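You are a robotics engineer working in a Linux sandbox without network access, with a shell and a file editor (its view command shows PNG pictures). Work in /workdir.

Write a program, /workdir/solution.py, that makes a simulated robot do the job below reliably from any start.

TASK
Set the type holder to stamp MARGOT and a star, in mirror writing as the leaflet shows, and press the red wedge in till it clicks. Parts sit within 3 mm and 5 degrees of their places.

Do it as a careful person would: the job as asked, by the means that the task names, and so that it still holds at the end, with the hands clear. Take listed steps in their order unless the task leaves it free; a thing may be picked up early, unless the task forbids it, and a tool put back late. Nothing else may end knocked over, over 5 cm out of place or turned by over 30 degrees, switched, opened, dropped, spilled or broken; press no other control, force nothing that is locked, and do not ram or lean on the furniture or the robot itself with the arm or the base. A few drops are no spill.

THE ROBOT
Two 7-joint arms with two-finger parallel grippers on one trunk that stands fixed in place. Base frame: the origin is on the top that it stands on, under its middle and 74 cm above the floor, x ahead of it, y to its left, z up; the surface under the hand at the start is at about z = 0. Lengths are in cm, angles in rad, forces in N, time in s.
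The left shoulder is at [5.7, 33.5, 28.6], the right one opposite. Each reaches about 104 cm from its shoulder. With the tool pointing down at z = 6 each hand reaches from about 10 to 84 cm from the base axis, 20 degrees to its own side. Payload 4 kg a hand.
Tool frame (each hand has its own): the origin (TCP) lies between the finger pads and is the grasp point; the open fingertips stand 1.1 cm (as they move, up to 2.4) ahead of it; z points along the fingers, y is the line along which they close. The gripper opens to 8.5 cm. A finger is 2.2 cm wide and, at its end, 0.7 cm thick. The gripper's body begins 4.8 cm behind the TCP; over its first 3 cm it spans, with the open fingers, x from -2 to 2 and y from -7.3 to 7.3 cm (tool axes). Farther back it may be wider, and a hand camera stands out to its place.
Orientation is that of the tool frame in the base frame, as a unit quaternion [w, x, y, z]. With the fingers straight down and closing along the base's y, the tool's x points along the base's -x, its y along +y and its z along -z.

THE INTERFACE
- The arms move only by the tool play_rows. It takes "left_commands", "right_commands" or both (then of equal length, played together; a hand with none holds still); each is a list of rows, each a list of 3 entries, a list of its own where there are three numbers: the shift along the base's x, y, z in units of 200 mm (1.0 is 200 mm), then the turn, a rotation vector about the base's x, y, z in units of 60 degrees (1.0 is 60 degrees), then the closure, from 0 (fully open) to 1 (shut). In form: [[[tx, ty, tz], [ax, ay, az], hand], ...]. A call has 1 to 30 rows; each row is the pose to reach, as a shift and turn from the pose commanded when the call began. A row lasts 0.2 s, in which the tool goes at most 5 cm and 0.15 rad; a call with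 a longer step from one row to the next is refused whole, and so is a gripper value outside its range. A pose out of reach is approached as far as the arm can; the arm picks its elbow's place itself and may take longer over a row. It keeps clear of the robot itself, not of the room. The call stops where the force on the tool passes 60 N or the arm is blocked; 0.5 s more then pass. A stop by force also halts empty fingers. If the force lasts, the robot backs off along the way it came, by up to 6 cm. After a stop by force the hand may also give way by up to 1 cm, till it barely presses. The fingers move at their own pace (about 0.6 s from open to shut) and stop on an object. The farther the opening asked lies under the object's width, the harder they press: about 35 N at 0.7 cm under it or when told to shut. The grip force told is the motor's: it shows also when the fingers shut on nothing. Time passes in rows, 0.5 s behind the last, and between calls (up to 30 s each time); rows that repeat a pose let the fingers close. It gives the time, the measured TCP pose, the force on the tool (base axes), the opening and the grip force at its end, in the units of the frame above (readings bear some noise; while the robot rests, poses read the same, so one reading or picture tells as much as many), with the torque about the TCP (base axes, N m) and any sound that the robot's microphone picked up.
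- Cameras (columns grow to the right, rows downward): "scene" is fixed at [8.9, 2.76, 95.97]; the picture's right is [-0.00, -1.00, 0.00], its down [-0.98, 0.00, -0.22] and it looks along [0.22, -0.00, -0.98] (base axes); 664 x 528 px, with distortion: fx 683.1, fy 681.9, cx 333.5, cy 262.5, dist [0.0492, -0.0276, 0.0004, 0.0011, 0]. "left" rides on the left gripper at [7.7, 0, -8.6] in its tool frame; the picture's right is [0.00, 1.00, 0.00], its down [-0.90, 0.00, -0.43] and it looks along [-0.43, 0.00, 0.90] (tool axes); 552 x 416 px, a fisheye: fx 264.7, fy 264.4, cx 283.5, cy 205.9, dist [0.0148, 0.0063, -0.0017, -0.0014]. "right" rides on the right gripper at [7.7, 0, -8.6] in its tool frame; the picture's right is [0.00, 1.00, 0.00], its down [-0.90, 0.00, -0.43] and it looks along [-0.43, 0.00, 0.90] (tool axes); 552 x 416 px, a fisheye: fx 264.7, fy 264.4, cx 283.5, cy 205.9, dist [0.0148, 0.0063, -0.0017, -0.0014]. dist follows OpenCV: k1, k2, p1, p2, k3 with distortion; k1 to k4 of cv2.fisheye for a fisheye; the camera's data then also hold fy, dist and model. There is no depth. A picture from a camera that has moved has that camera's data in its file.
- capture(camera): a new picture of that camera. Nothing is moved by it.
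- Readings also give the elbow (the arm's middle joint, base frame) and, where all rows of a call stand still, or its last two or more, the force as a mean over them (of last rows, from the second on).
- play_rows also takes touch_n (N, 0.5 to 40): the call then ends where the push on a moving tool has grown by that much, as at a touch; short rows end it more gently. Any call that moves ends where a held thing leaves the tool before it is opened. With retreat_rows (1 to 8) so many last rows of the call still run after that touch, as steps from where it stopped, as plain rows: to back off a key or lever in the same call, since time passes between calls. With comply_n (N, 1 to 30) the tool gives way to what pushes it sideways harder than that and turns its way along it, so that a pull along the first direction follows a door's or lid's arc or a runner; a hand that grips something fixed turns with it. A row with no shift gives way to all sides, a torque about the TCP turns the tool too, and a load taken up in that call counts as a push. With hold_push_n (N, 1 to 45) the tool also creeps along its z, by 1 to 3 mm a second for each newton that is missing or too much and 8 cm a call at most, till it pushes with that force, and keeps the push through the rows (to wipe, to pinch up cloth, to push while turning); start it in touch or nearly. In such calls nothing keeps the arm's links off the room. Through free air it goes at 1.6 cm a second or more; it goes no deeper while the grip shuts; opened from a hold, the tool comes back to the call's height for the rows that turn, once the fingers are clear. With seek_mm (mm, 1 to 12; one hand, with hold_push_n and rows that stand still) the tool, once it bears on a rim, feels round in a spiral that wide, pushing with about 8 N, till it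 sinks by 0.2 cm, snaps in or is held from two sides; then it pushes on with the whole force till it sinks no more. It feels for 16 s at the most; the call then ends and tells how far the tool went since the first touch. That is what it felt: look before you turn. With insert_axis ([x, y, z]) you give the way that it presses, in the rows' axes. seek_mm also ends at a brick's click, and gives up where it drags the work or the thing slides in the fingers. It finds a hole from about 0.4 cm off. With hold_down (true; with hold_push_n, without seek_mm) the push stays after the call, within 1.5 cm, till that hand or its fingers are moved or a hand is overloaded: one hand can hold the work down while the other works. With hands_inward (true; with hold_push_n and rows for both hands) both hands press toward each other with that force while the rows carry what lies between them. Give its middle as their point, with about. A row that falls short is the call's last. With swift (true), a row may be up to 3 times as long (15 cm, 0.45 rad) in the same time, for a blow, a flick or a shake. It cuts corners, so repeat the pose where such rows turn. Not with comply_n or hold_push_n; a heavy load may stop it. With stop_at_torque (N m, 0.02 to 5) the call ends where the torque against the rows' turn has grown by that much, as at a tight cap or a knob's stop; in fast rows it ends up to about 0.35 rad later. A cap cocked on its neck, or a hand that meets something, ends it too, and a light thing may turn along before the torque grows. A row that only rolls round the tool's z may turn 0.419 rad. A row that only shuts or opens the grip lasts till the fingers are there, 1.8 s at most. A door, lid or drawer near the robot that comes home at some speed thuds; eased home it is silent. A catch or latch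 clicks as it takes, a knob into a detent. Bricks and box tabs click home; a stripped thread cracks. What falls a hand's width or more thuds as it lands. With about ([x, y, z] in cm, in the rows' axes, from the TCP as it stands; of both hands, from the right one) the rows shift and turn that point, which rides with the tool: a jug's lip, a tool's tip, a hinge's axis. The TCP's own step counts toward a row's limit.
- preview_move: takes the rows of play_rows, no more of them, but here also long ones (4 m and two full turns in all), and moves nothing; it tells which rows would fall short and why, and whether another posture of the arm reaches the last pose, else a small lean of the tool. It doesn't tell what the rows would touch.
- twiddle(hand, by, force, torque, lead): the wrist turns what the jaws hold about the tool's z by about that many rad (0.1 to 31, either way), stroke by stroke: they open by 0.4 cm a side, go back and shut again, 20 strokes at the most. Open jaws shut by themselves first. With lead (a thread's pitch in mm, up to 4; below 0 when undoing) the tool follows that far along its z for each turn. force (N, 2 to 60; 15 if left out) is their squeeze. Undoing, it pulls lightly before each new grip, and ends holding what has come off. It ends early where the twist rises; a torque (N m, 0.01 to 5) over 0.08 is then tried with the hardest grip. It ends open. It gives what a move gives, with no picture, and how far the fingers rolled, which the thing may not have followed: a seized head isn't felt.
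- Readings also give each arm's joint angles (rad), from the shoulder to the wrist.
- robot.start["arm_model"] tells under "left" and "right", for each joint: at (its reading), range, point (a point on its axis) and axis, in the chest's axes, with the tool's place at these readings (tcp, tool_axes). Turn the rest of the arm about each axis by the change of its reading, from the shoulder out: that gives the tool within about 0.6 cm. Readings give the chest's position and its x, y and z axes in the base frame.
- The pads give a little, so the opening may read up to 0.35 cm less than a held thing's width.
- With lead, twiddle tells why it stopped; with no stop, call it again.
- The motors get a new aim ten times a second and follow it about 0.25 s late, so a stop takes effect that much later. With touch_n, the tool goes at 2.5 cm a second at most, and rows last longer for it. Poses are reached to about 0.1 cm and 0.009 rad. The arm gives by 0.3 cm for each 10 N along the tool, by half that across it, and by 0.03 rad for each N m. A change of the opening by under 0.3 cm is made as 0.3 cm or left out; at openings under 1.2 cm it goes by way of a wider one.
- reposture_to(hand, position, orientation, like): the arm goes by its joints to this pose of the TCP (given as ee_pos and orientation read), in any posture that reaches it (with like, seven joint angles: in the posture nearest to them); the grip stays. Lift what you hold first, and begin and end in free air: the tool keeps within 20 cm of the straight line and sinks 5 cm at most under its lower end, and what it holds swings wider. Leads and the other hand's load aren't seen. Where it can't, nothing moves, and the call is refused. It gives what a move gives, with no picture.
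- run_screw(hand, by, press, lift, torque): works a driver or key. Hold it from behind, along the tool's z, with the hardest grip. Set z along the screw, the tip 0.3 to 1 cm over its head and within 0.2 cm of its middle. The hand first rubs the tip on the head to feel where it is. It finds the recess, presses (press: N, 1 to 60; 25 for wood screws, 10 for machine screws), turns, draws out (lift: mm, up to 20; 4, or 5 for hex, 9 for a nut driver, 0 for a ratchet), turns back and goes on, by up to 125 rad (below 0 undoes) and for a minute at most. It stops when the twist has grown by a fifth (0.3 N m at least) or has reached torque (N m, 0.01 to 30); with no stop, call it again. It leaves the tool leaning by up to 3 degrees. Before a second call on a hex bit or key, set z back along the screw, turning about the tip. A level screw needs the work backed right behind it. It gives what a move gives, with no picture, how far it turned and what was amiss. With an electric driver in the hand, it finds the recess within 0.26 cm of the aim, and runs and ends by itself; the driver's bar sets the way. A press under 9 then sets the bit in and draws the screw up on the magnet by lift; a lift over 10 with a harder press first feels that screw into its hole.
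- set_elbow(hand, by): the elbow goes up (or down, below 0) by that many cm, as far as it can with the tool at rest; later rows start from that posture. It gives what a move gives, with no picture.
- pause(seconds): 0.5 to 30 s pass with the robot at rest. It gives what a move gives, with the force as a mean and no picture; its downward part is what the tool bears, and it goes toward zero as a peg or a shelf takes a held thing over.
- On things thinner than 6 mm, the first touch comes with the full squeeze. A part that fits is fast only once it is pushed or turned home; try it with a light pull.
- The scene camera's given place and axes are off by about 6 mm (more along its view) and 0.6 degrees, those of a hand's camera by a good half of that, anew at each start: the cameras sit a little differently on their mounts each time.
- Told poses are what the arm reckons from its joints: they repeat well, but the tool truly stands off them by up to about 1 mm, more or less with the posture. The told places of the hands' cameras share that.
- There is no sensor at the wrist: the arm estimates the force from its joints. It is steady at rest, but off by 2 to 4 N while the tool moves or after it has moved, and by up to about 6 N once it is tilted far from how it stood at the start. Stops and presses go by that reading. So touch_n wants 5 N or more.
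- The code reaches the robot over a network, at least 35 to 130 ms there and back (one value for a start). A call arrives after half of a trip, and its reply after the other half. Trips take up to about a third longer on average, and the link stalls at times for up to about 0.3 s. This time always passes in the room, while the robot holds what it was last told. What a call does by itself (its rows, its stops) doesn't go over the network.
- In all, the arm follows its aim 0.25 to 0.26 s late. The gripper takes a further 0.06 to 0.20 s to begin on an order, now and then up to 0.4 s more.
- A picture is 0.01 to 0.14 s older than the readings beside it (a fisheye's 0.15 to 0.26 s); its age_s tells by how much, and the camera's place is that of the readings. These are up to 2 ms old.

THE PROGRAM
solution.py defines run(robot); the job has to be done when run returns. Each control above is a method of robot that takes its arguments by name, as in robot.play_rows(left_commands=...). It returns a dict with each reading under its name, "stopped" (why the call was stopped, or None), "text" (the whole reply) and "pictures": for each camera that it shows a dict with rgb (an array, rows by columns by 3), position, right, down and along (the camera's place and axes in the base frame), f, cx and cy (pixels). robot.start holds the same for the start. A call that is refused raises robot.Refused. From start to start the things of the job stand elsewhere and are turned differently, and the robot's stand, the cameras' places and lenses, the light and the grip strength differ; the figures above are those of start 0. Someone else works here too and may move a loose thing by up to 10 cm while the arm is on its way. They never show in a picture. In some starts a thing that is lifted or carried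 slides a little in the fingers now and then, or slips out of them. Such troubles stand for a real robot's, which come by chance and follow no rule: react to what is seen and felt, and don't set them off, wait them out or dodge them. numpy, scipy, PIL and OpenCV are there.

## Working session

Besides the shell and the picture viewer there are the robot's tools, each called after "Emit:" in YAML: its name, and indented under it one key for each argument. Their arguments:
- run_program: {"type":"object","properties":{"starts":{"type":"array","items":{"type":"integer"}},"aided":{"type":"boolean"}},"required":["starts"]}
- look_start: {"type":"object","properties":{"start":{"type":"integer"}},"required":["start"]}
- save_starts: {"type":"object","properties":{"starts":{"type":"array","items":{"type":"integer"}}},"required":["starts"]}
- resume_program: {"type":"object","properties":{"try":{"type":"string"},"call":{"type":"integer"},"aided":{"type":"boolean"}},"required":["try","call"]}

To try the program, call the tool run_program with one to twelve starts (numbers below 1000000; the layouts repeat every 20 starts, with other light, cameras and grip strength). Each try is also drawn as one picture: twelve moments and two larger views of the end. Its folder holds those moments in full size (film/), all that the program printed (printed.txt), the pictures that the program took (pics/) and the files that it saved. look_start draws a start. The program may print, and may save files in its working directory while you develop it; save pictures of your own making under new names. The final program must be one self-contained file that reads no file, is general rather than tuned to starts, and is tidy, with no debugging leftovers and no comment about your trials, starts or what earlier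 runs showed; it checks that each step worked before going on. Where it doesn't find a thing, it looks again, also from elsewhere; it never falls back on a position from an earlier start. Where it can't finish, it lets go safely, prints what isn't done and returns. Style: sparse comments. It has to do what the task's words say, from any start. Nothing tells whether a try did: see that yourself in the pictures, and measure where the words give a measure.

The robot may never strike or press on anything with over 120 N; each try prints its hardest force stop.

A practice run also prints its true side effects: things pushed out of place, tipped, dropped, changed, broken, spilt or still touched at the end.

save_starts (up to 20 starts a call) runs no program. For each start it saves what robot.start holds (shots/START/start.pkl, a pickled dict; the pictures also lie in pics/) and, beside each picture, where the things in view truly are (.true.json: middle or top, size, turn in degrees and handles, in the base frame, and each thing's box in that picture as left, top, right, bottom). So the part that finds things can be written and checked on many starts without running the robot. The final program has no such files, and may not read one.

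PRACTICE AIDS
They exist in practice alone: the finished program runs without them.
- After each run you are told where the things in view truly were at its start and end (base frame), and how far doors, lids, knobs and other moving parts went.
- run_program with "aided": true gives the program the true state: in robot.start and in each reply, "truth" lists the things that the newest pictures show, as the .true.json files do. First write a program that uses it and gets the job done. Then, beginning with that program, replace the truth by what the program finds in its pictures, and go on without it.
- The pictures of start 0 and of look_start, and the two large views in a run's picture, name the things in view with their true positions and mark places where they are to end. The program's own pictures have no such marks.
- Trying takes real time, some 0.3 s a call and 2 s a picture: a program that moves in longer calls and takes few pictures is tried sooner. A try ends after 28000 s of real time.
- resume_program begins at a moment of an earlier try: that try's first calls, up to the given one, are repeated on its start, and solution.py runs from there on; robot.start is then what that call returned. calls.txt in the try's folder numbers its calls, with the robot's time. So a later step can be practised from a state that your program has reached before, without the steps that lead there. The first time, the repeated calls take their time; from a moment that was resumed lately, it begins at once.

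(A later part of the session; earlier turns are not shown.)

View /workdir/dev/a.png

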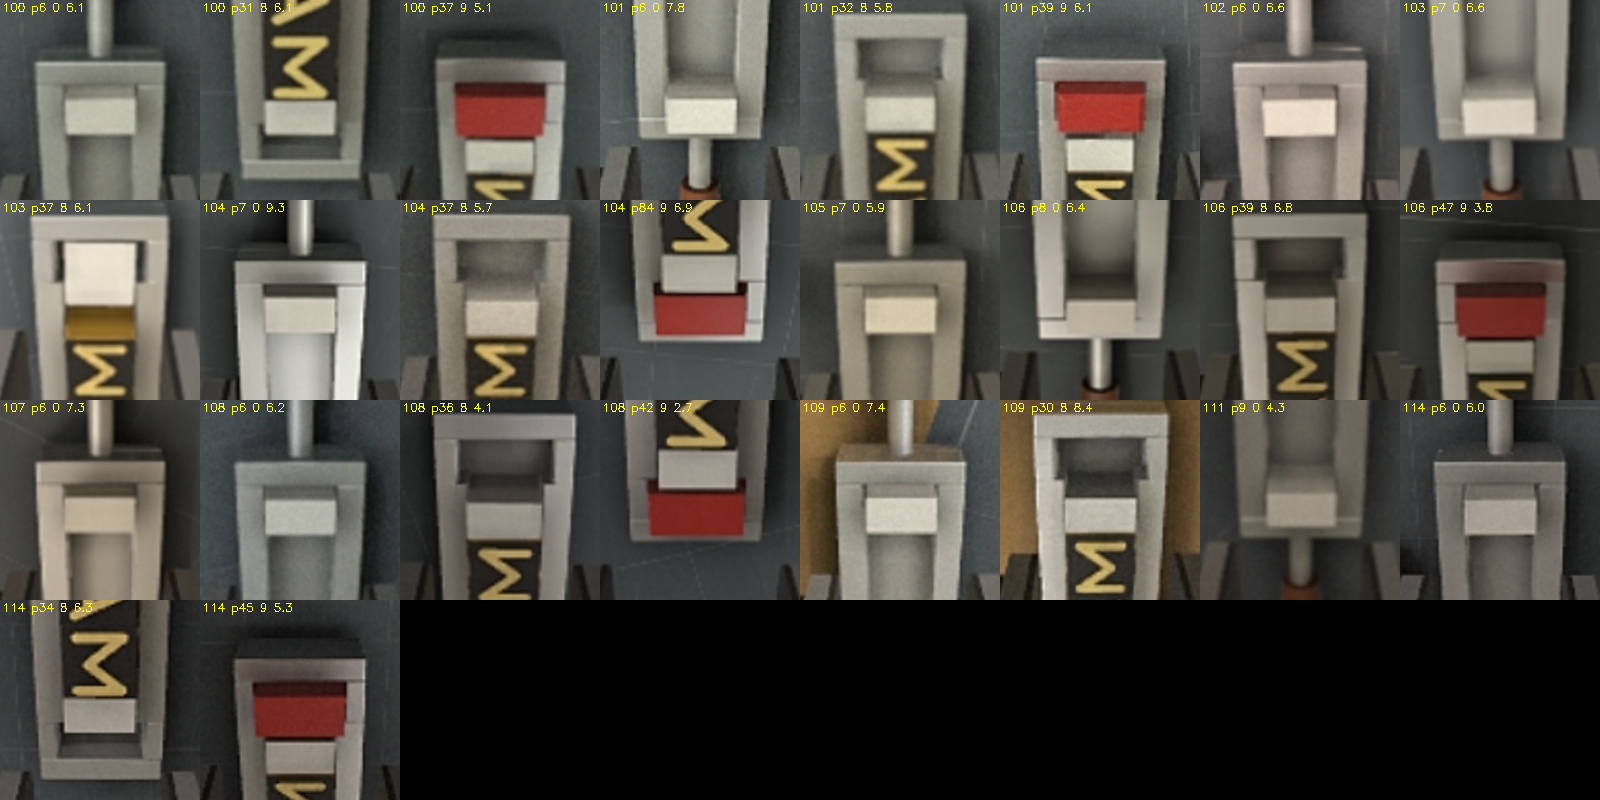

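```bash
cd /workdir/src; wc -l *; cat a_base.py c_view.py
```

```text
   86 a_base.py
   72 b_body.py
   73 c_view.py
   57 d_room.py
  224 e_fit.py
  177 f_find.py
  218 g_move.py
  130 h_table.py
  534 i_job.py
 1571 total
"""Set a type holder for "MARGOT" and a star, in mirror writing, and lock the row with the red wedge.

Lengths are in cm and angles in rad. A pose is a Pose(p, R) in the base frame.
"""
from collections import namedtuple
from contextlib import suppress
from itertools import product

import cv2
import numpy as np
from scipy import ndimage
from scipy.spatial.transform import Rotation

# The leaflet's order, from the handle on.
ROW = ['spacer', 'star', 'T', 'O', 'G', 'R', 'A', 'M', 'spacer', 'wedge']
TYPE_WIDTH = dict(star=2.2, T=1.4, O=2.0, G=1.8, R=1.6, A=1.9, M=2.3, K=1.6, L=1.3)
SIZE = {name: np.array([width, 2.2, 2.5]) for name, width in TYPE_WIDTH.items()}
SIZE.update(spacer=np.array([1.2, 2.2, 2.2]), wedge=np.array([1.4, 2.8, 2.2]))
REVERSIBLE = ('spacer', 'O', 'wedge')
RELIEF = 0.13

# The holder's frame lies on the table under the channel's handle end; x runs along the channel.
CHANNEL, POCKET, END_WALL, HALF_WIDTH = 17.2, 16.5, 0.8, 2.1
FLOOR, RIM = 0.8, 2.0

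X, Y, Z = np.eye(3)
RNG = np.random.default_rng(0)


class Trouble(Exception):
    """A step did not work and has to be planned anew."""


class Blocked(Trouble):
    """The arm can't do a step in the way that was chosen."""


class Pose(namedtuple('Pose', 'p R')):
    def __matmul__(self, other):
        return Pose(self.p + self.R @ other.p, self.R @ other.R)

    def inverse(self):
        return Pose(-self.R.T @ self.p, self.R.T)

    def at(self, points):
        return self.p + np.asarray(points) @ self.R.T

    def shifted(self, by):
        return Pose(self.p + by, self.R)

    def raised_to(self, z):
        return self.shifted(max(z - self.p[2], 0) * Z)


def turn(vector):
    return Rotation.from_rotvec(vector).as_matrix()


def turn_between(start, end):
    return Rotation.from_matrix(end @ np.swapaxes(start, -1, -2)).as_rotvec()


def unit(v):
    return v / np.maximum(np.linalg.norm(v, axis=-1, keepdims=True), 1e-9)


def bearing(v):
    return np.arctan2(v[1], v[0])


def flat_pose(x, y, z, yaw):
    return Pose(np.array([x, y, z], float), turn(yaw * Z))


def hand_axes(heading, tilt=0.0):
    """Fingers down, the camera looking toward heading; a positive tilt lifts the camera."""
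    return turn(heading * Z) @ turn(tilt * Y) @ np.diag([-1.0, 1.0, -1.0])


def fingertip(opening):
    """How far the fingertips stand ahead of the TCP."""
    return np.sqrt(5.7 ** 2 - (opening / 2 - 0.6) ** 2) - 3.32


def extent(name, R):
    return np.abs(R) @ SIZE[name]


# The robot's middle stand: foot, bracket, the pole that leans back, and its head.
MAST = np.array([(3.2 * np.cos(a), 3.2 * np.sin(a), 2.2, 2.6) for a in np.arange(0, 6.2, 0.7)] +
                [(x, y, 8.0, 2.1) for x in np.arange(-11.2, 6, 2.1) for y in (-1.6, 1.6)] +
                [(-0.23 * z, 0, 9.5 + z, 2.6) for z in np.arange(0, 72, 2.6)] + [(-12, 0, 92, 14)])


class View:
    """A camera's picture. mount is that camera's correction (shift, turn), in its own axes."""

    def __init__(self, picture, mount, hiders):
        self.picture, self.mount = picture, mount
        self.rgb = cv2.GaussianBlur(picture['rgb'].astype(np.float32), (0, 0), 0.6)
        self.told = Pose(np.array(picture['position']),
                         np.stack([picture[k] for k in ('right', 'down', 'along')], 1))
        rows, columns = self.rgb.shape[:2]
        self.clear = np.zeros((rows, columns), np.uint8)
        cv2.circle(self.clear, (round(picture['cx']), round(picture['cy'])), round(1.04 * picture['f']), 1, -1)
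        self.clear[:3] = self.clear[-3:] = self.clear[:, :3] = self.clear[:, -3:] = 0
        around = np.linspace(0, 2 * np.pi, 16, endpoint=False)[:, None]
        for ball in hiders:
            ray = ball[:3] - self.told.p
            distance = np.linalg.norm(ray)
            if distance > 1.2 * ball[3] and ray @ self.told.R[:, 2] > -ball[3]:
                a = unit(np.cross(ray, self.told.R[:, 1] + 0.01))
                ring = (np.cos(around) * a + np.sin(around) * np.cross(unit(ray), a)) * 1.1 * ball[3]
                cv2.fillConvexPoly(self.clear, self.pixels(ball[:3] + ring).round().astype(np.int32), 0)

    @property
    def camera(self):
        return self.told @ Pose(self.mount[:3], turn(self.mount[3:]))

    def pixels(self, points):
        c, k = self.picture, [float(v) for v in self.picture['dist']]
        camera = self.camera
        local = ((points - camera.p) @ camera.R).astype(np.float32)
        radius = np.hypot(local[..., 0], local[..., 1]) + 1e-9
        angle = np.arctan2(radius, local[..., 2])
        if c['model'] != 'fisheye':
            angle, k = np.tan(np.minimum(angle, 1.2)), [k[0], k[1], k[4], 0]
        square = np.minimum(angle * angle, 2.0)
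        scale = angle * (1 + square * (k[0] + square * (k[1] + square * (k[2] + square * k[3])))) / radius
        return local[..., :2] * scale[..., None] * np.float32([c['f'], c['fy']]) + np.float32([c['cx'], c['cy']])

    def read(self, image, points, how):
        pixels = self.pixels(points)
        values = cv2.remap(image, pixels.reshape(len(points), -1, 2), None, how)
        return values.reshape(pixels.shape[:-1] + image.shape[2:])

    def colours(self, points):
        return self.read(self.rgb, points, cv2.INTER_CUBIC)

    def shows(self, points):
        return self.read(self.clear, points, cv2.INTER_NEAREST) > 0

    def detail(self, points):
        """Pixels per cm on a level surface there."""
        ray = self.camera.p - points
        return self.picture['f'] * ray[..., 2] / np.sum(ray * ray, -1)

    def at_height(self, point, z):
        ray = point - self.camera.p
        return point + ray * (z - point[2]) / ray[2]


def level_grid(x0, x1, y0, y1, pitch, z):
    x, y = np.meshgrid(np.arange(x0, x1, pitch), np.arange(y0, y1, pitch), indexing='ij')
    return np.stack([x, y, np.full_like(x, z, dtype=float)], -1)


def morph(image, how, size):
    return cv2.morphologyEx(image, how, np.ones((size, size), np.uint8))
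```

```bash
cd /workdir/src; cat e_fit.py
```

```text
def arc(x, y, rx, ry, start, end):
    angles = np.radians(np.linspace(start, end, 20))
    return list(zip(x + rx * np.cos(angles), y + ry * np.sin(angles)))


# The mirrored letters' centre lines on the types' faces.
TALL, STAR_MIDDLE = 0.665, np.array([0, -0.088, 0])
STROKES = dict(
    T=[[(-0.385, TALL), (0.385, TALL)], [(0, TALL), (0, -TALL)]],
    O=[arc(0, 0, 0.695, TALL, 0, 360)],
    G=[arc(0, 0, 0.535, TALL, 134, -160) + [(-0.53, -0.06), (-0.06, -0.06)]],
    R=[[(0.47, -TALL), (0.47, TALL)] + arc(0.01, 0.303, 0.44, 0.362, 90, 270) + [(0.47, -0.06)],
       [(-0.01, -0.06), (-0.47, -TALL)]],
    A=[[(-0.615, -TALL), (0, TALL), (0.615, -TALL)], [(-0.4, -0.27), (0.4, -0.27)]],
    M=[[(-0.815, -TALL), (-0.815, TALL), (0, -0.335), (0.815, TALL), (0.815, -TALL)]],
    K=[[(0.47, -TALL), (0.47, TALL)], [(0.47, -0.1), (-0.47, TALL)], [(0.12, 0.15), (-0.47, -TALL)]],
    L=[[(0.315, TALL), (0.315, -TALL), (-0.315, -TALL)]])


def draw_glyph(name):
    image = np.zeros((301, 301), np.uint8)
    if name == 'star':
        angles = np.pi / 2 + np.arange(10) * np.pi / 5
        outline = np.tile([0.92, 0.38], 5)[:, None] * np.c_[np.cos(angles), np.sin(angles)] + STAR_MIDDLE[:2]
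        cv2.fillPoly(image, [(150.5 + 100 * outline).astype(np.int32)], 1)
    else:
        cv2.polylines(image, [(150.5 + 100 * np.array(line)).astype(np.int32) for line in STROKES[name]], False, 1, 29)
    return cv2.GaussianBlur(image.astype(np.float32), (0, 0), 7)


GLYPHS = {name: draw_glyph(name) for name in TYPE_WIDTH}


def ink(name, points):
    return ndimage.map_coordinates(GLYPHS[name], 150 + 100 * points[:, 1::-1].T, order=1)


def brightness(colours):
    return colours[..., 0] + colours[..., 1]


def glyph_probe(name):
    """Points on a type's face, and the function that rates their colours."""
    half = SIZE[name] / 2
    face = level_grid(0.12 - half[0], half[0] - 0.1, -0.98, 1, 0.098, half[2]).reshape(-1, 3)
    pattern = ink(name, face)
    pattern = unit(pattern - pattern.mean())

    def rate(colours):
        values = brightness(colours)
        return unit(values - values.mean(1, keepdims=True)) @ pattern

    return face, rate


def straddles(view, pose, edges):
    """Pairs of points on both sides of the edges, about a pixel away; the first lies left of its edge."""
    edges = np.array(edges, float)
    along = edges[:, 1] - edges[:, 0]
    points = edges[:, :1] + np.linspace(0.12, 0.88, 7)[:, None] * along[:, None]
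    rays = pose.inverse().at(view.camera.p) - points
    aside = unit(np.cross(rays, along[:, None])) * np.linalg.norm(rays, axis=-1, keepdims=True) / view.picture['f']
    return np.stack([points + aside, points - aside], 2)


def faces_of(name):
    """The quadrilaterals that bound a part's body. The wedge's foot is chamfered all round."""
    x, y, z = SIZE[name] / 2
    rings = [(x, y, -z), (x, y, z - RELIEF * (name in TYPE_WIDTH))]
    if name == 'wedge':
        rings = [(x - 0.16, y - 0.15, -z), (x, y, 0.26 - z), (x, y, z + 0.05)]
    rings = np.array(rings)[:, None] * [(1, 1, 1), (-1, 1, 1), (-1, -1, 1), (1, -1, 1)]
    sides = [(low[i - 1], low[i], high[i], high[i - 1]) for low, high in zip(rings, rings[1:]) for i in range(4)]
    return np.array([rings[0, ::-1], rings[-1], *sides])


def body_probe(view, name, pose):
    faces = faces_of(name)
    edges = np.stack([faces, np.roll(faces, -1, 1)], 2)
    along = edges[:, :, 1] - edges[:, :, 0]
    facing = np.sum(np.cross(along[:, 0], along[:, 1]) * (pose.inverse().at(view.camera.p) - faces[:, 0]), 1) > 0
    edges = np.unique(np.sort(edges[facing[:, None] & (np.linalg.norm(along, axis=-1) > 0.5)], 1), axis=0)
    weights = np.sqrt(np.linalg.norm(edges[:, 1] - edges[:, 0], axis=1))

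    def rate(colours):
        steps = np.linalg.norm((colours[..., 0, :] - colours[..., 1, :]).mean(2), axis=-1)
        return np.sqrt(steps + 4) @ weights / weights.sum() - 2

    return straddles(view, pose, edges), rate


class Likeness:
    """Compares a picture with a drawing of a part's body, each face in the plain colour that suits it best."""
    REDNESS = np.array([[1, -1.4, 0.4], [0.1, 0.1, 0.1]]).T

    def __init__(self, view, name, pose):
        self.view, self.faces = view, faces_of(name)
        corners = view.pixels(pose.at(self.faces)).reshape(-1, 2)
        low = np.clip(corners.min(0) - 7, 0, np.array(view.clear.shape[::-1]) - 2).astype(int)
        high = np.maximum(corners.max(0) + 8, low + 2).astype(int)
        window = np.s_[low[1]:high[1], low[0]:high[0]]
        image = view.rgb[window] @ (self.REDNESS if name == 'wedge' else np.eye(3))
        outline = cv2.convexHull(np.int32(corners.round() - low))
        outside = cv2.fillConvexPoly(np.ones(image.shape[:2], np.uint8), outline, 0)
        away = ndimage.distance_transform_edt(outside) - ndimage.distance_transform_edt(1 - outside)
        around = (away > 2.5)[..., None] * np.ones(image.shape)
        colour, weight = (sum(cv2.GaussianBlur(layer, (0, 0), size) / size ** 4 for size in (1.5, 4, 12))
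                          for layer in (image * around, around))
        used = (away < 4.5) & (view.clear[window] > 0)
        self.behind, self.image = (colour / (weight + 1e-12))[used], image[used]
        self.pixels, self.border = np.argwhere(used)[:, ::-1] + low, np.abs(away[used] + 2.5) < 1

    def misfit(self, pose, blur):
        quads = self.view.pixels(pose.at(self.faces))
        inward = unit((np.roll(quads, -1, 1) - quads)[..., ::-1] * [1, -1]) / blur
        sides = np.tanh(inward @ self.pixels.T - np.sum(inward * quads, -1, keepdims=True)) / 2
        cover = np.maximum(sides[:, :2] + sides[:, 2:], 0).prod(1)
        cover = np.vstack([cover, cover.sum(0)])
        rest = self.image - (1 - cover[-1:].T) * self.behind
        return (rest - cover.T @ np.linalg.solve(cover @ cover.T + 0.5 * np.eye(len(cover)), cover @ rest)).ravel()

    def fit(self, pose, spread, axes=np.eye(3)):
        """The best pose nearby, and its rating: how far the outline stands out from the misfit."""
        if self.border.sum() < 20:
            return pose, 0.0
        free = np.diag([*spread, 0.3])[np.flatnonzero([*spread, 1])]

        def moved(x):
            move = x @ free
            return Pose(pose.p + axes @ move[:3], turn(axes @ move[3:6]) @ pose.R), 1.5 * np.exp(move[6])

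        x, steps = np.zeros(len(free)), np.eye(len(free))
        misfit = self.misfit(*moved(x))
        for _ in range(6):
            J = np.array([self.misfit(*moved(x + 0.03 * step)) - misfit for step in steps]) / 0.03
            prior = 20 * np.mean(misfit ** 2) + 1e-6
            x = x - np.clip(np.linalg.solve(J @ J.T + prior * steps, J @ misfit + prior * x), -1, 1)
            misfit = self.misfit(*moved(x))
        contrast = np.median(np.mean((self.image - self.behind)[self.border] ** 2, 1))
        return moved(x)[0], float(np.log((contrast + 1) / (np.mean(misfit ** 2) + 1)))


def holder_edges(view, pose):
    """The pieces of the rim's outline that show, run so that the metal lies to the left, and which are ends."""
    marks = np.linspace(-END_WALL, CHANNEL + END_WALL, 13)
    outline = [(x, -HALF_WIDTH) for x in marks] + [(marks[-1], y) for y in (-0.7, 0.7)]
    outline += [(x, HALF_WIDTH) for x in marks[::-1]] + [(marks[0], y) for y in (0.7, -0.7)]
    outline = np.c_[outline, np.full(len(outline), RIM)]
    following = np.roll(outline, -1, 0)
    pairs = straddles(view, pose, np.stack([outline, following], 1))
    shown = view.shows(pose.at(pairs)).all((1, 2))
    return pairs[shown], (outline[:, 0] == following[:, 0])[shown]


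def rate_rim(colours):
    steps = (colours[..., 0, 2] - colours[..., 1, 2]).mean(2)
    return (np.sqrt(np.maximum(steps, -4) + 4) - 2).mean(1)


def fit(view, pose, probe, spread, axes=np.eye(3), rounds=8, first=500):
    """The best-rated pose nearby, and its rating. spread: three shifts and three turns, in axes."""
    points, rate = probe
    if not len(points):
        return pose, 0.0
    offsets = (points.reshape(-1, 3) @ pose.R.T).astype(np.float32)

    def rating(moves):
        turns = turn(moves[:, 3:] @ axes.T).astype(np.float32)
        placed = (pose.p + moves[:, :3] @ axes.T)[:, None] + offsets @ turns.transpose(0, 2, 1)
        return rate(view.colours(placed).reshape(len(moves), *points.shape))

    spread = np.array(spread, float)
    best, shape = np.zeros(6), np.diag(spread)
    for count in [first] + [120] * (rounds - 1):
        moves = best + RNG.standard_normal((count, len(shape))) @ shape
        moves[0] = best
        ratings = rating(moves)
        order = np.argsort(-ratings)
        best = moves[order[0]]
        shape = np.vstack([0.3 * shape, (moves[order[1:12]] - best) / 4])
    return Pose(pose.p + axes @ best[:3], turn(axes @ best[3:]) @ pose.R), float(ratings.max())


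def on_level(shift, yaw):
    return [shift, shift, 0, 0, 0, yaw]


def fit_likeness(likeness, pose):
    """The height is left free, since the camera's is not exact, and then put right along the line of sight."""
    found, rating = likeness.fit(pose, [0.2, 0.2, 0.3, 0, 0, 0.08])
    return Pose(likeness.view.at_height(found.p, pose.p[2]), found.R), rating


def fit_body(view, name, pose, shift, yaw):
    pose, _ = fit(view, pose, body_probe(view, name, pose), on_level(shift, yaw), rounds=5)
    return fit_likeness(Likeness(view, name, pose), pose)


def fit_holder(view, pose, shift):
    """The holder's pose, how well its sides or its ends match (the worse), and how many edges show."""
    for scale in (shift, 0.05):
        pairs, ends = holder_edges(view, pose)
        if ends.sum() < 2 or (~ends).sum() < 2:
            return pose, 0.0, 0
        middle = Pose(pairs[~ends, ..., 0].mean() * X, np.eye(3))
        pose, sides = fit(view, pose @ middle, (pairs[~ends] - middle.p, rate_rim), [0, scale, 0, 0, 0, scale / 10],
                          pose.R, rounds=6, first=300)
        pose, end = fit(view, pose @ middle.inverse(), (pairs[ends], rate_rim), [scale, 0, 0, 0, 0, 0], pose.R,
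                        rounds=2, first=100)
    return pose, min(sides, 1.5 * end), len(pairs)


def fingers_middle(view, hand, opening):
    """Where along the tool's y the middle between the two grey finger faces appears."""
    across = np.arange(-320, 321) / 100
    faces = np.array([[(1.1, y, z) for y in across] for z in np.linspace(-1, 1.2, 14)])
    profile = np.log(view.colours(hand.at(faces)).sum(-1).mean(0) + 5)
    rise = np.r_[np.zeros(4), profile[8:] - profile[:-8], np.zeros(4)]
    middle, inner = np.meshgrid(np.arange(280, 361), round(50 * opening) + np.arange(2, 20))
    outer = inner + 53
    score = rise[middle + inner] - rise[middle - inner] + rise[middle - outer] - rise[middle + outer]
    return across[middle.flat[score.argmax()]]
```

```bash
cd /workdir/src; cat f_find.py d_room.py
```

```text
class Thing:
    def __init__(self, name, pose, rating=0.0, detail=0.0):
        self.name, self.pose, self.rating, self.detail = name, pose, rating, detail
        self.mark, self.studied = object(), False

    @property
    def upright(self):
        return self.pose.R[2, 2] > 0.9


class GlyphBank:
    """All glyphs at all turns, for normalised correlation with square patches."""
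    PITCH, REACH = 0.125, 10

    def __init__(self):
        edge = (self.REACH + 0.5) * self.PITCH
        patch = level_grid(-self.REACH * self.PITCH, edge, -self.REACH * self.PITCH, edge, self.PITCH, 0).reshape(-1, 3)
        self.kinds = list(product(TYPE_WIDTH, np.radians(np.arange(0, 360, 10))))
        masks, patterns = [], []
        for name, yaw in self.kinds:
            face = patch @ turn(yaw * Z)
            mask, pattern = np.all(np.abs(face) < SIZE[name] / 2 - 0.08, 1), ink(name, face)
            masks.append(mask)
            patterns.append(unit(mask * (pattern - pattern[mask].mean())))
        self.masks, self.patterns = np.float32(masks).T, np.float32(patterns).T

    def match(self, patches):
        spread = patches ** 2 @ self.masks - (patches @ self.masks) ** 2 / self.masks.sum(0)
        return patches @ self.patterns / np.sqrt(spread + 100 * self.masks.sum(0))


BANK = GlyphBank()


class Map:
    """A picture laid flat at one height."""

    def __init__(self, view, room, pitch, z):
        x, y, height = view.camera.p
        reach = height + 14
        self.view, self.pitch = view, pitch
        self.grid = level_grid(max(x - reach, -6), min(x + reach, room.back - 3), max(y - reach, room.right + 2),
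                               min(y + reach, 46), pitch, z)
        self.rgb = view.colours(self.grid)
        in_sight = room.in_sight(view.camera.p, self.grid[::4, ::4]).repeat(4, 0).repeat(4, 1)
        self.usable = view.shows(self.grid) & in_sight[:len(self.grid), :self.grid.shape[1]]

    def blobs(self, mask, least, most):
        count, labels, stats, _ = cv2.connectedComponentsWithStats((mask & self.usable).astype(np.uint8))
        return [self.grid[labels == i] for i in range(1, count) if least < stats[i, 4] * self.pitch ** 2 < most]


def find_types(view, room, z=2.5):
    flat = Map(view, room, BANK.PITCH, z)
    light = brightness(flat.rgb)
    strokes = morph(light, cv2.MORPH_TOPHAT, 9) / (light + 20) * (flat.rgb[..., 0] > 1.25 * flat.rgb[..., 2])
    whole = morph(flat.usable.astype(np.uint8), cv2.MORPH_ERODE, 17) > 0
    cells = np.argwhere((cv2.blur(np.float32(strokes > 0.2), (13, 13)) > 0.14) & whole & (view.detail(flat.grid) > 4))
    if not len(cells):
        return []
    side = 2 * BANK.REACH + 1
    patches = np.lib.stride_tricks.sliding_window_view(np.pad(light, BANK.REACH, 'edge'), (side, side))
    ratings = np.vstack([BANK.match(patches[tuple(some.T)].reshape(len(some), -1))
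                         for some in np.array_split(cells, len(cells) // 4000 + 1)])
    places, best, found = flat.grid[tuple(cells.T)], ratings.max(1), []
    while best.max() > 0.7:
        i = best.argmax()
        distance = np.linalg.norm(places - places[i], axis=1)
        best[distance < 1.5] = 0
        near = np.flatnonzero(distance < 0.5)
        by_name = ratings[near].reshape(len(near), len(TYPE_WIDTH), -1)
        rivals = []
        for n in np.argsort(-by_name.max((0, 2)))[:2]:
            cell, k = np.unravel_index(by_name[:, n].argmax(), by_name[:, n].shape)
            name, yaw = BANK.kinds[n * by_name.shape[2] + k]
            pose = flat_pose(*places[near[cell], :2], z - SIZE[name][2] / 2, yaw)
            if not rivals or by_name[cell, n, k] > rivals[0].rating - 0.2:
                pose, rating = fit(view, pose, glyph_probe(name), on_level(0.05, 0.06), rounds=4)
                rivals.append(Thing(name, pose, rating, view.detail(places[i])))
        found.append(max(rivals, key=lambda thing: thing.rating))
    return [thing for thing in found if thing.rating > 0.84]


def resting_poses(name, yaw):
    """The ways of resting that look different, if no glyph is to be seen on top."""
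    turns = [turn(np.pi * Y * (name in TYPE_WIDTH)), turn(-np.pi / 2 * Y)] + [turn(np.pi / 2 * X)] * (name != 'spacer')
    return [Pose(extent(name, R)[2] / 2 * Z, turn(yaw * Z) @ R) for R in turns]


def has_colour(name, colours):
    red, green, blue = np.moveaxis(colours, -1, 0)
    if name == 'spacer':
        return blue > 0.76 * red
    if name == 'wedge':
        return (red > 1.35 * green) & (blue > 0.68 * green) & (red > 40)
    return (red > 0.95 * green) & (green > 60) & (blue < np.where(red > 240, 0.8, 0.43) * green)


def is_block(view, name, pose, rating):
    top = pose.p + extent(name, pose.R)[2] / 2 * Z
    colour = view.colours(top + level_grid(-0.3, 0.4, -0.3, 0.4, 0.15, 0)).mean((0, 1))
    return rating > dict(spacer=0, wedge=0).get(name, 0) and has_colour(name, colour)


def fit_block(view, name, blob):
    """The resting pose that suits the picture best, at a patch of the part's colour."""
    centre = blob.mean(0)
    guesses = []
    for yaw in np.radians(np.arange(0, 180, 15)):
        for pose in resting_poses(name, yaw):
            pose = Pose(view.at_height(centre, 1.4 * pose.p[2]) * [1, 1, 0] + pose.p, pose.R)
            guesses.append(fit(view, pose, body_probe(view, name, pose), on_level(0.3, 0.08), rounds=1, first=150))
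    guesses.sort(key=lambda guess: -guess[1])
    pose, rating = max((fit_body(view, name, pose, 0.1, 0.08) for pose, _ in guesses[:5]), key=lambda f: f[1])
    return Thing(name, pose, rating, view.detail(pose.p))


def find_blocks(view, room, lost=None):
    """Spacers, the wedge, and bare brass, which is taken for the lost type."""
    flat = Map(view, room, 0.2, 1.6)
    blue = flat.rgb[..., 2]
    found = []
    for name, least, most in [('spacer', 1.3, 11), ('wedge', 3, 16)] + [(lost, 1.8, 13)] * (lost in TYPE_WIDTH):
        mask = has_colour(name, flat.rgb) & (view.detail(flat.grid) > 3.5)
        if name == 'spacer':
            mask &= blue > 1.5 * np.median(blue[flat.usable])
        for blob in flat.blobs(morph(np.uint8(mask), cv2.MORPH_OPEN, 3) > 0, least, most):
            corners = blob.mean(0) + 1.5 * np.array([[X, -X, Y, -Y]])
            if np.ptp(blob, axis=0).max() < 5.5 and view.shows(corners).all():
                found.append(fit_block(view, name, blob))
    return [thing for thing in found if is_block(view, thing.name, thing.pose, thing.rating)]


def find_holder(view, room):
    flat = Map(view, room, 0.4, RIM)
    red, green, blue = np.moveaxis(flat.rgb, -1, 0)
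    metal = np.float32(np.clip(blue / np.median(blue[flat.usable]) - 1.1, 0, 0.5) * 2 * flat.usable)
    brown = np.float32((red > 1.42 * green) & (red < 2.4 * green) & flat.usable)
    around = level_grid(-20, 20.1, -20, 20.1, 0.4, 0)
    guesses = []
    for yaw in np.radians(np.arange(0, 360, 5)):
        u, v = np.moveaxis((around @ turn(yaw * Z))[..., :2], -1, 0)
        beyond = np.maximum(np.abs(u) - CHANNEL / 2 - END_WALL, np.abs(v) - HALF_WIDTH)
        rim, skirt = (beyond > -0.9) & (beyond < 0), (beyond > 0.5) & (beyond < 1.8)
        handle = (u > -19.4) & (u < -12) & (np.abs(v) < 0.8)
        score = sum(cv2.filter2D(image, -1, np.float32(kernel), borderType=cv2.BORDER_CONSTANT) for image, kernel in
                    ((metal, rim / rim.sum() - skirt / skirt.sum()), (brown, 0.5 * handle / handle.sum())))
        x, y, _ = flat.grid.reshape(-1, 3)[score.argmax()]
        guesses.append((score.max(), flat_pose(x, y, 0, yaw) @ Pose(-CHANNEL / 2 * X, np.eye(3))))
    pose, rating, edges = fit_holder(view, max(guesses, key=lambda guess: guess[0])[1], 0.2)
    handle = pose.at([[(x, 0, 1.3) for x in np.arange(-10, -3.5, 0.5)]])
    red, green, _ = view.colours(handle)[0].T
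    if rating > 4 and edges >= 12 and np.mean((red > 1.38 * green) & view.shows(handle)) > 0.35:
        return Thing('holder', pose, rating, edges * view.detail(pose.at(CHANNEL / 2 * X)))
    return None


def square_up(view, name, pose):
    """The star's and the O's glyphs don't tell how their bodies are turned; the bodies' edges do."""
    if name not in ('star', 'O'):
        return pose
    middle = Pose(STAR_MIDDLE * (name == 'star'), np.eye(3))
    turns = np.arange(5) * 0.4 * np.pi if name == 'star' else np.radians(np.arange(0, 180, 4))
    rated = []
    for angle in turns:
        guess = pose @ middle @ flat_pose(0, 0, 0, angle) @ middle.inverse()
        rated.append(fit(view, guess, body_probe(view, name, guess), on_level(0.004, 0.015), rounds=1, first=20))
    return max(rated, key=lambda f: f[1])[0]


def best_end(views, name, pose):
    """The wedge's pose or its reverse, whichever puts the chamfered foot where the pictures show it."""
    ends = [pose, Pose(pose.p, pose.R @ turn(np.pi * Y))]
    fits = [[fit_body(view, name, end, 0.12, 0.03) for view in views] for end in ends]
    return max(fits, key=lambda each: sum(rating for _, rating in each))[-1][0]


def box_gaps(pose, size, points):
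    outside = np.abs((points - pose.p) @ pose.R) - size / 2
    return np.linalg.norm(np.maximum(outside, 0), axis=-1) + np.minimum(outside.max(-1), 0)


class Room:
    """The walls beside and behind the table and the leaflets that lean on it, as pictures show them."""
    PITCH, WALL_GAP, LEAN, LEAFLET_TOP = 0.5, 3.2, 0.5, 27.0

    def __init__(self):
        self.grid = level_grid(-10, 90, -80, 80, self.PITCH, 0)
        self.free = self.grid[..., 0] < 30
        self.wood = np.zeros_like(self.free)
        self.votes = np.zeros(self.free.shape)

    def add(self, view):
        shown = view.shows(self.grid) & (view.detail(self.grid) > 1.5)
        red, green, blue = np.moveaxis(view.colours(self.grid), -1, 0)
        wood = shown & (red > 1.5 * blue) & (green > 0.67 * red) & (green < 0.9 * red) & (red > 45)
        wood = morph(wood.astype(np.uint8), cv2.MORPH_OPEN, 7) > 0
        if wood.sum() < 200:
            return
        paper = ((blue > 1.45 * np.median(blue[wood])) | ~shown).astype(np.uint8)
        paper = morph(morph(paper, cv2.MORPH_CLOSE, 5), cv2.MORPH_OPEN, 15)
        self.free |= (paper == 0) & (morph(wood.astype(np.uint8), cv2.MORPH_CLOSE, 15) > 0)
        self.votes += shown * np.where(paper, -1, 1)
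        self.wood |= wood & (self.grid[..., 0] > 15)

    def settle(self):
        if not self.wood.any():
            raise Trouble('the table is not to be seen')
        x, y, _ = self.grid[self.wood].T
        self.right, self.back = y.min() - self.WALL_GAP, x.max() + self.WALL_GAP
        blocked = ~self.free & (self.votes <= 0) & (self.grid[..., 1] > y.min() + 2)
        self.blocked = np.logical_or.accumulate(morph(blocked.astype(np.uint8), cv2.MORPH_OPEN, 9) > 0, 0)
        distance = ndimage.distance_transform_edt
        self.gaps = (distance(~self.blocked) - distance(self.blocked)) * self.PITCH

    def leaflet_gap(self, points):
        x, y, z = np.moveaxis(points - self.grid[0, 0], -1, 0)
        cells = np.array([x - self.LEAN * np.minimum(z, self.LEAFLET_TOP), y]) / self.PITCH
        beside = ndimage.map_coordinates(self.gaps, cells.reshape(2, -1), order=1, mode='nearest')
        return np.maximum(0.9 * beside.reshape(z.shape), z - self.LEAFLET_TOP)

    def wall_gap(self, points):
        return np.minimum(points[..., 1] - self.right, self.back - points[..., 0])

    def in_sight(self, eye, points):
        """Whether no leaflet covers these points, seen from eye."""
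        shown = self.leaflet_gap(points) > -0.5
        for z in (5, 10, 15, 20, 26):
            if z < eye[2]:
                share = (z - points[..., 2:]) / (eye[2] - points[..., 2:])
                shown &= self.leaflet_gap(points + share * (eye - points)) > 0
        return shown
```

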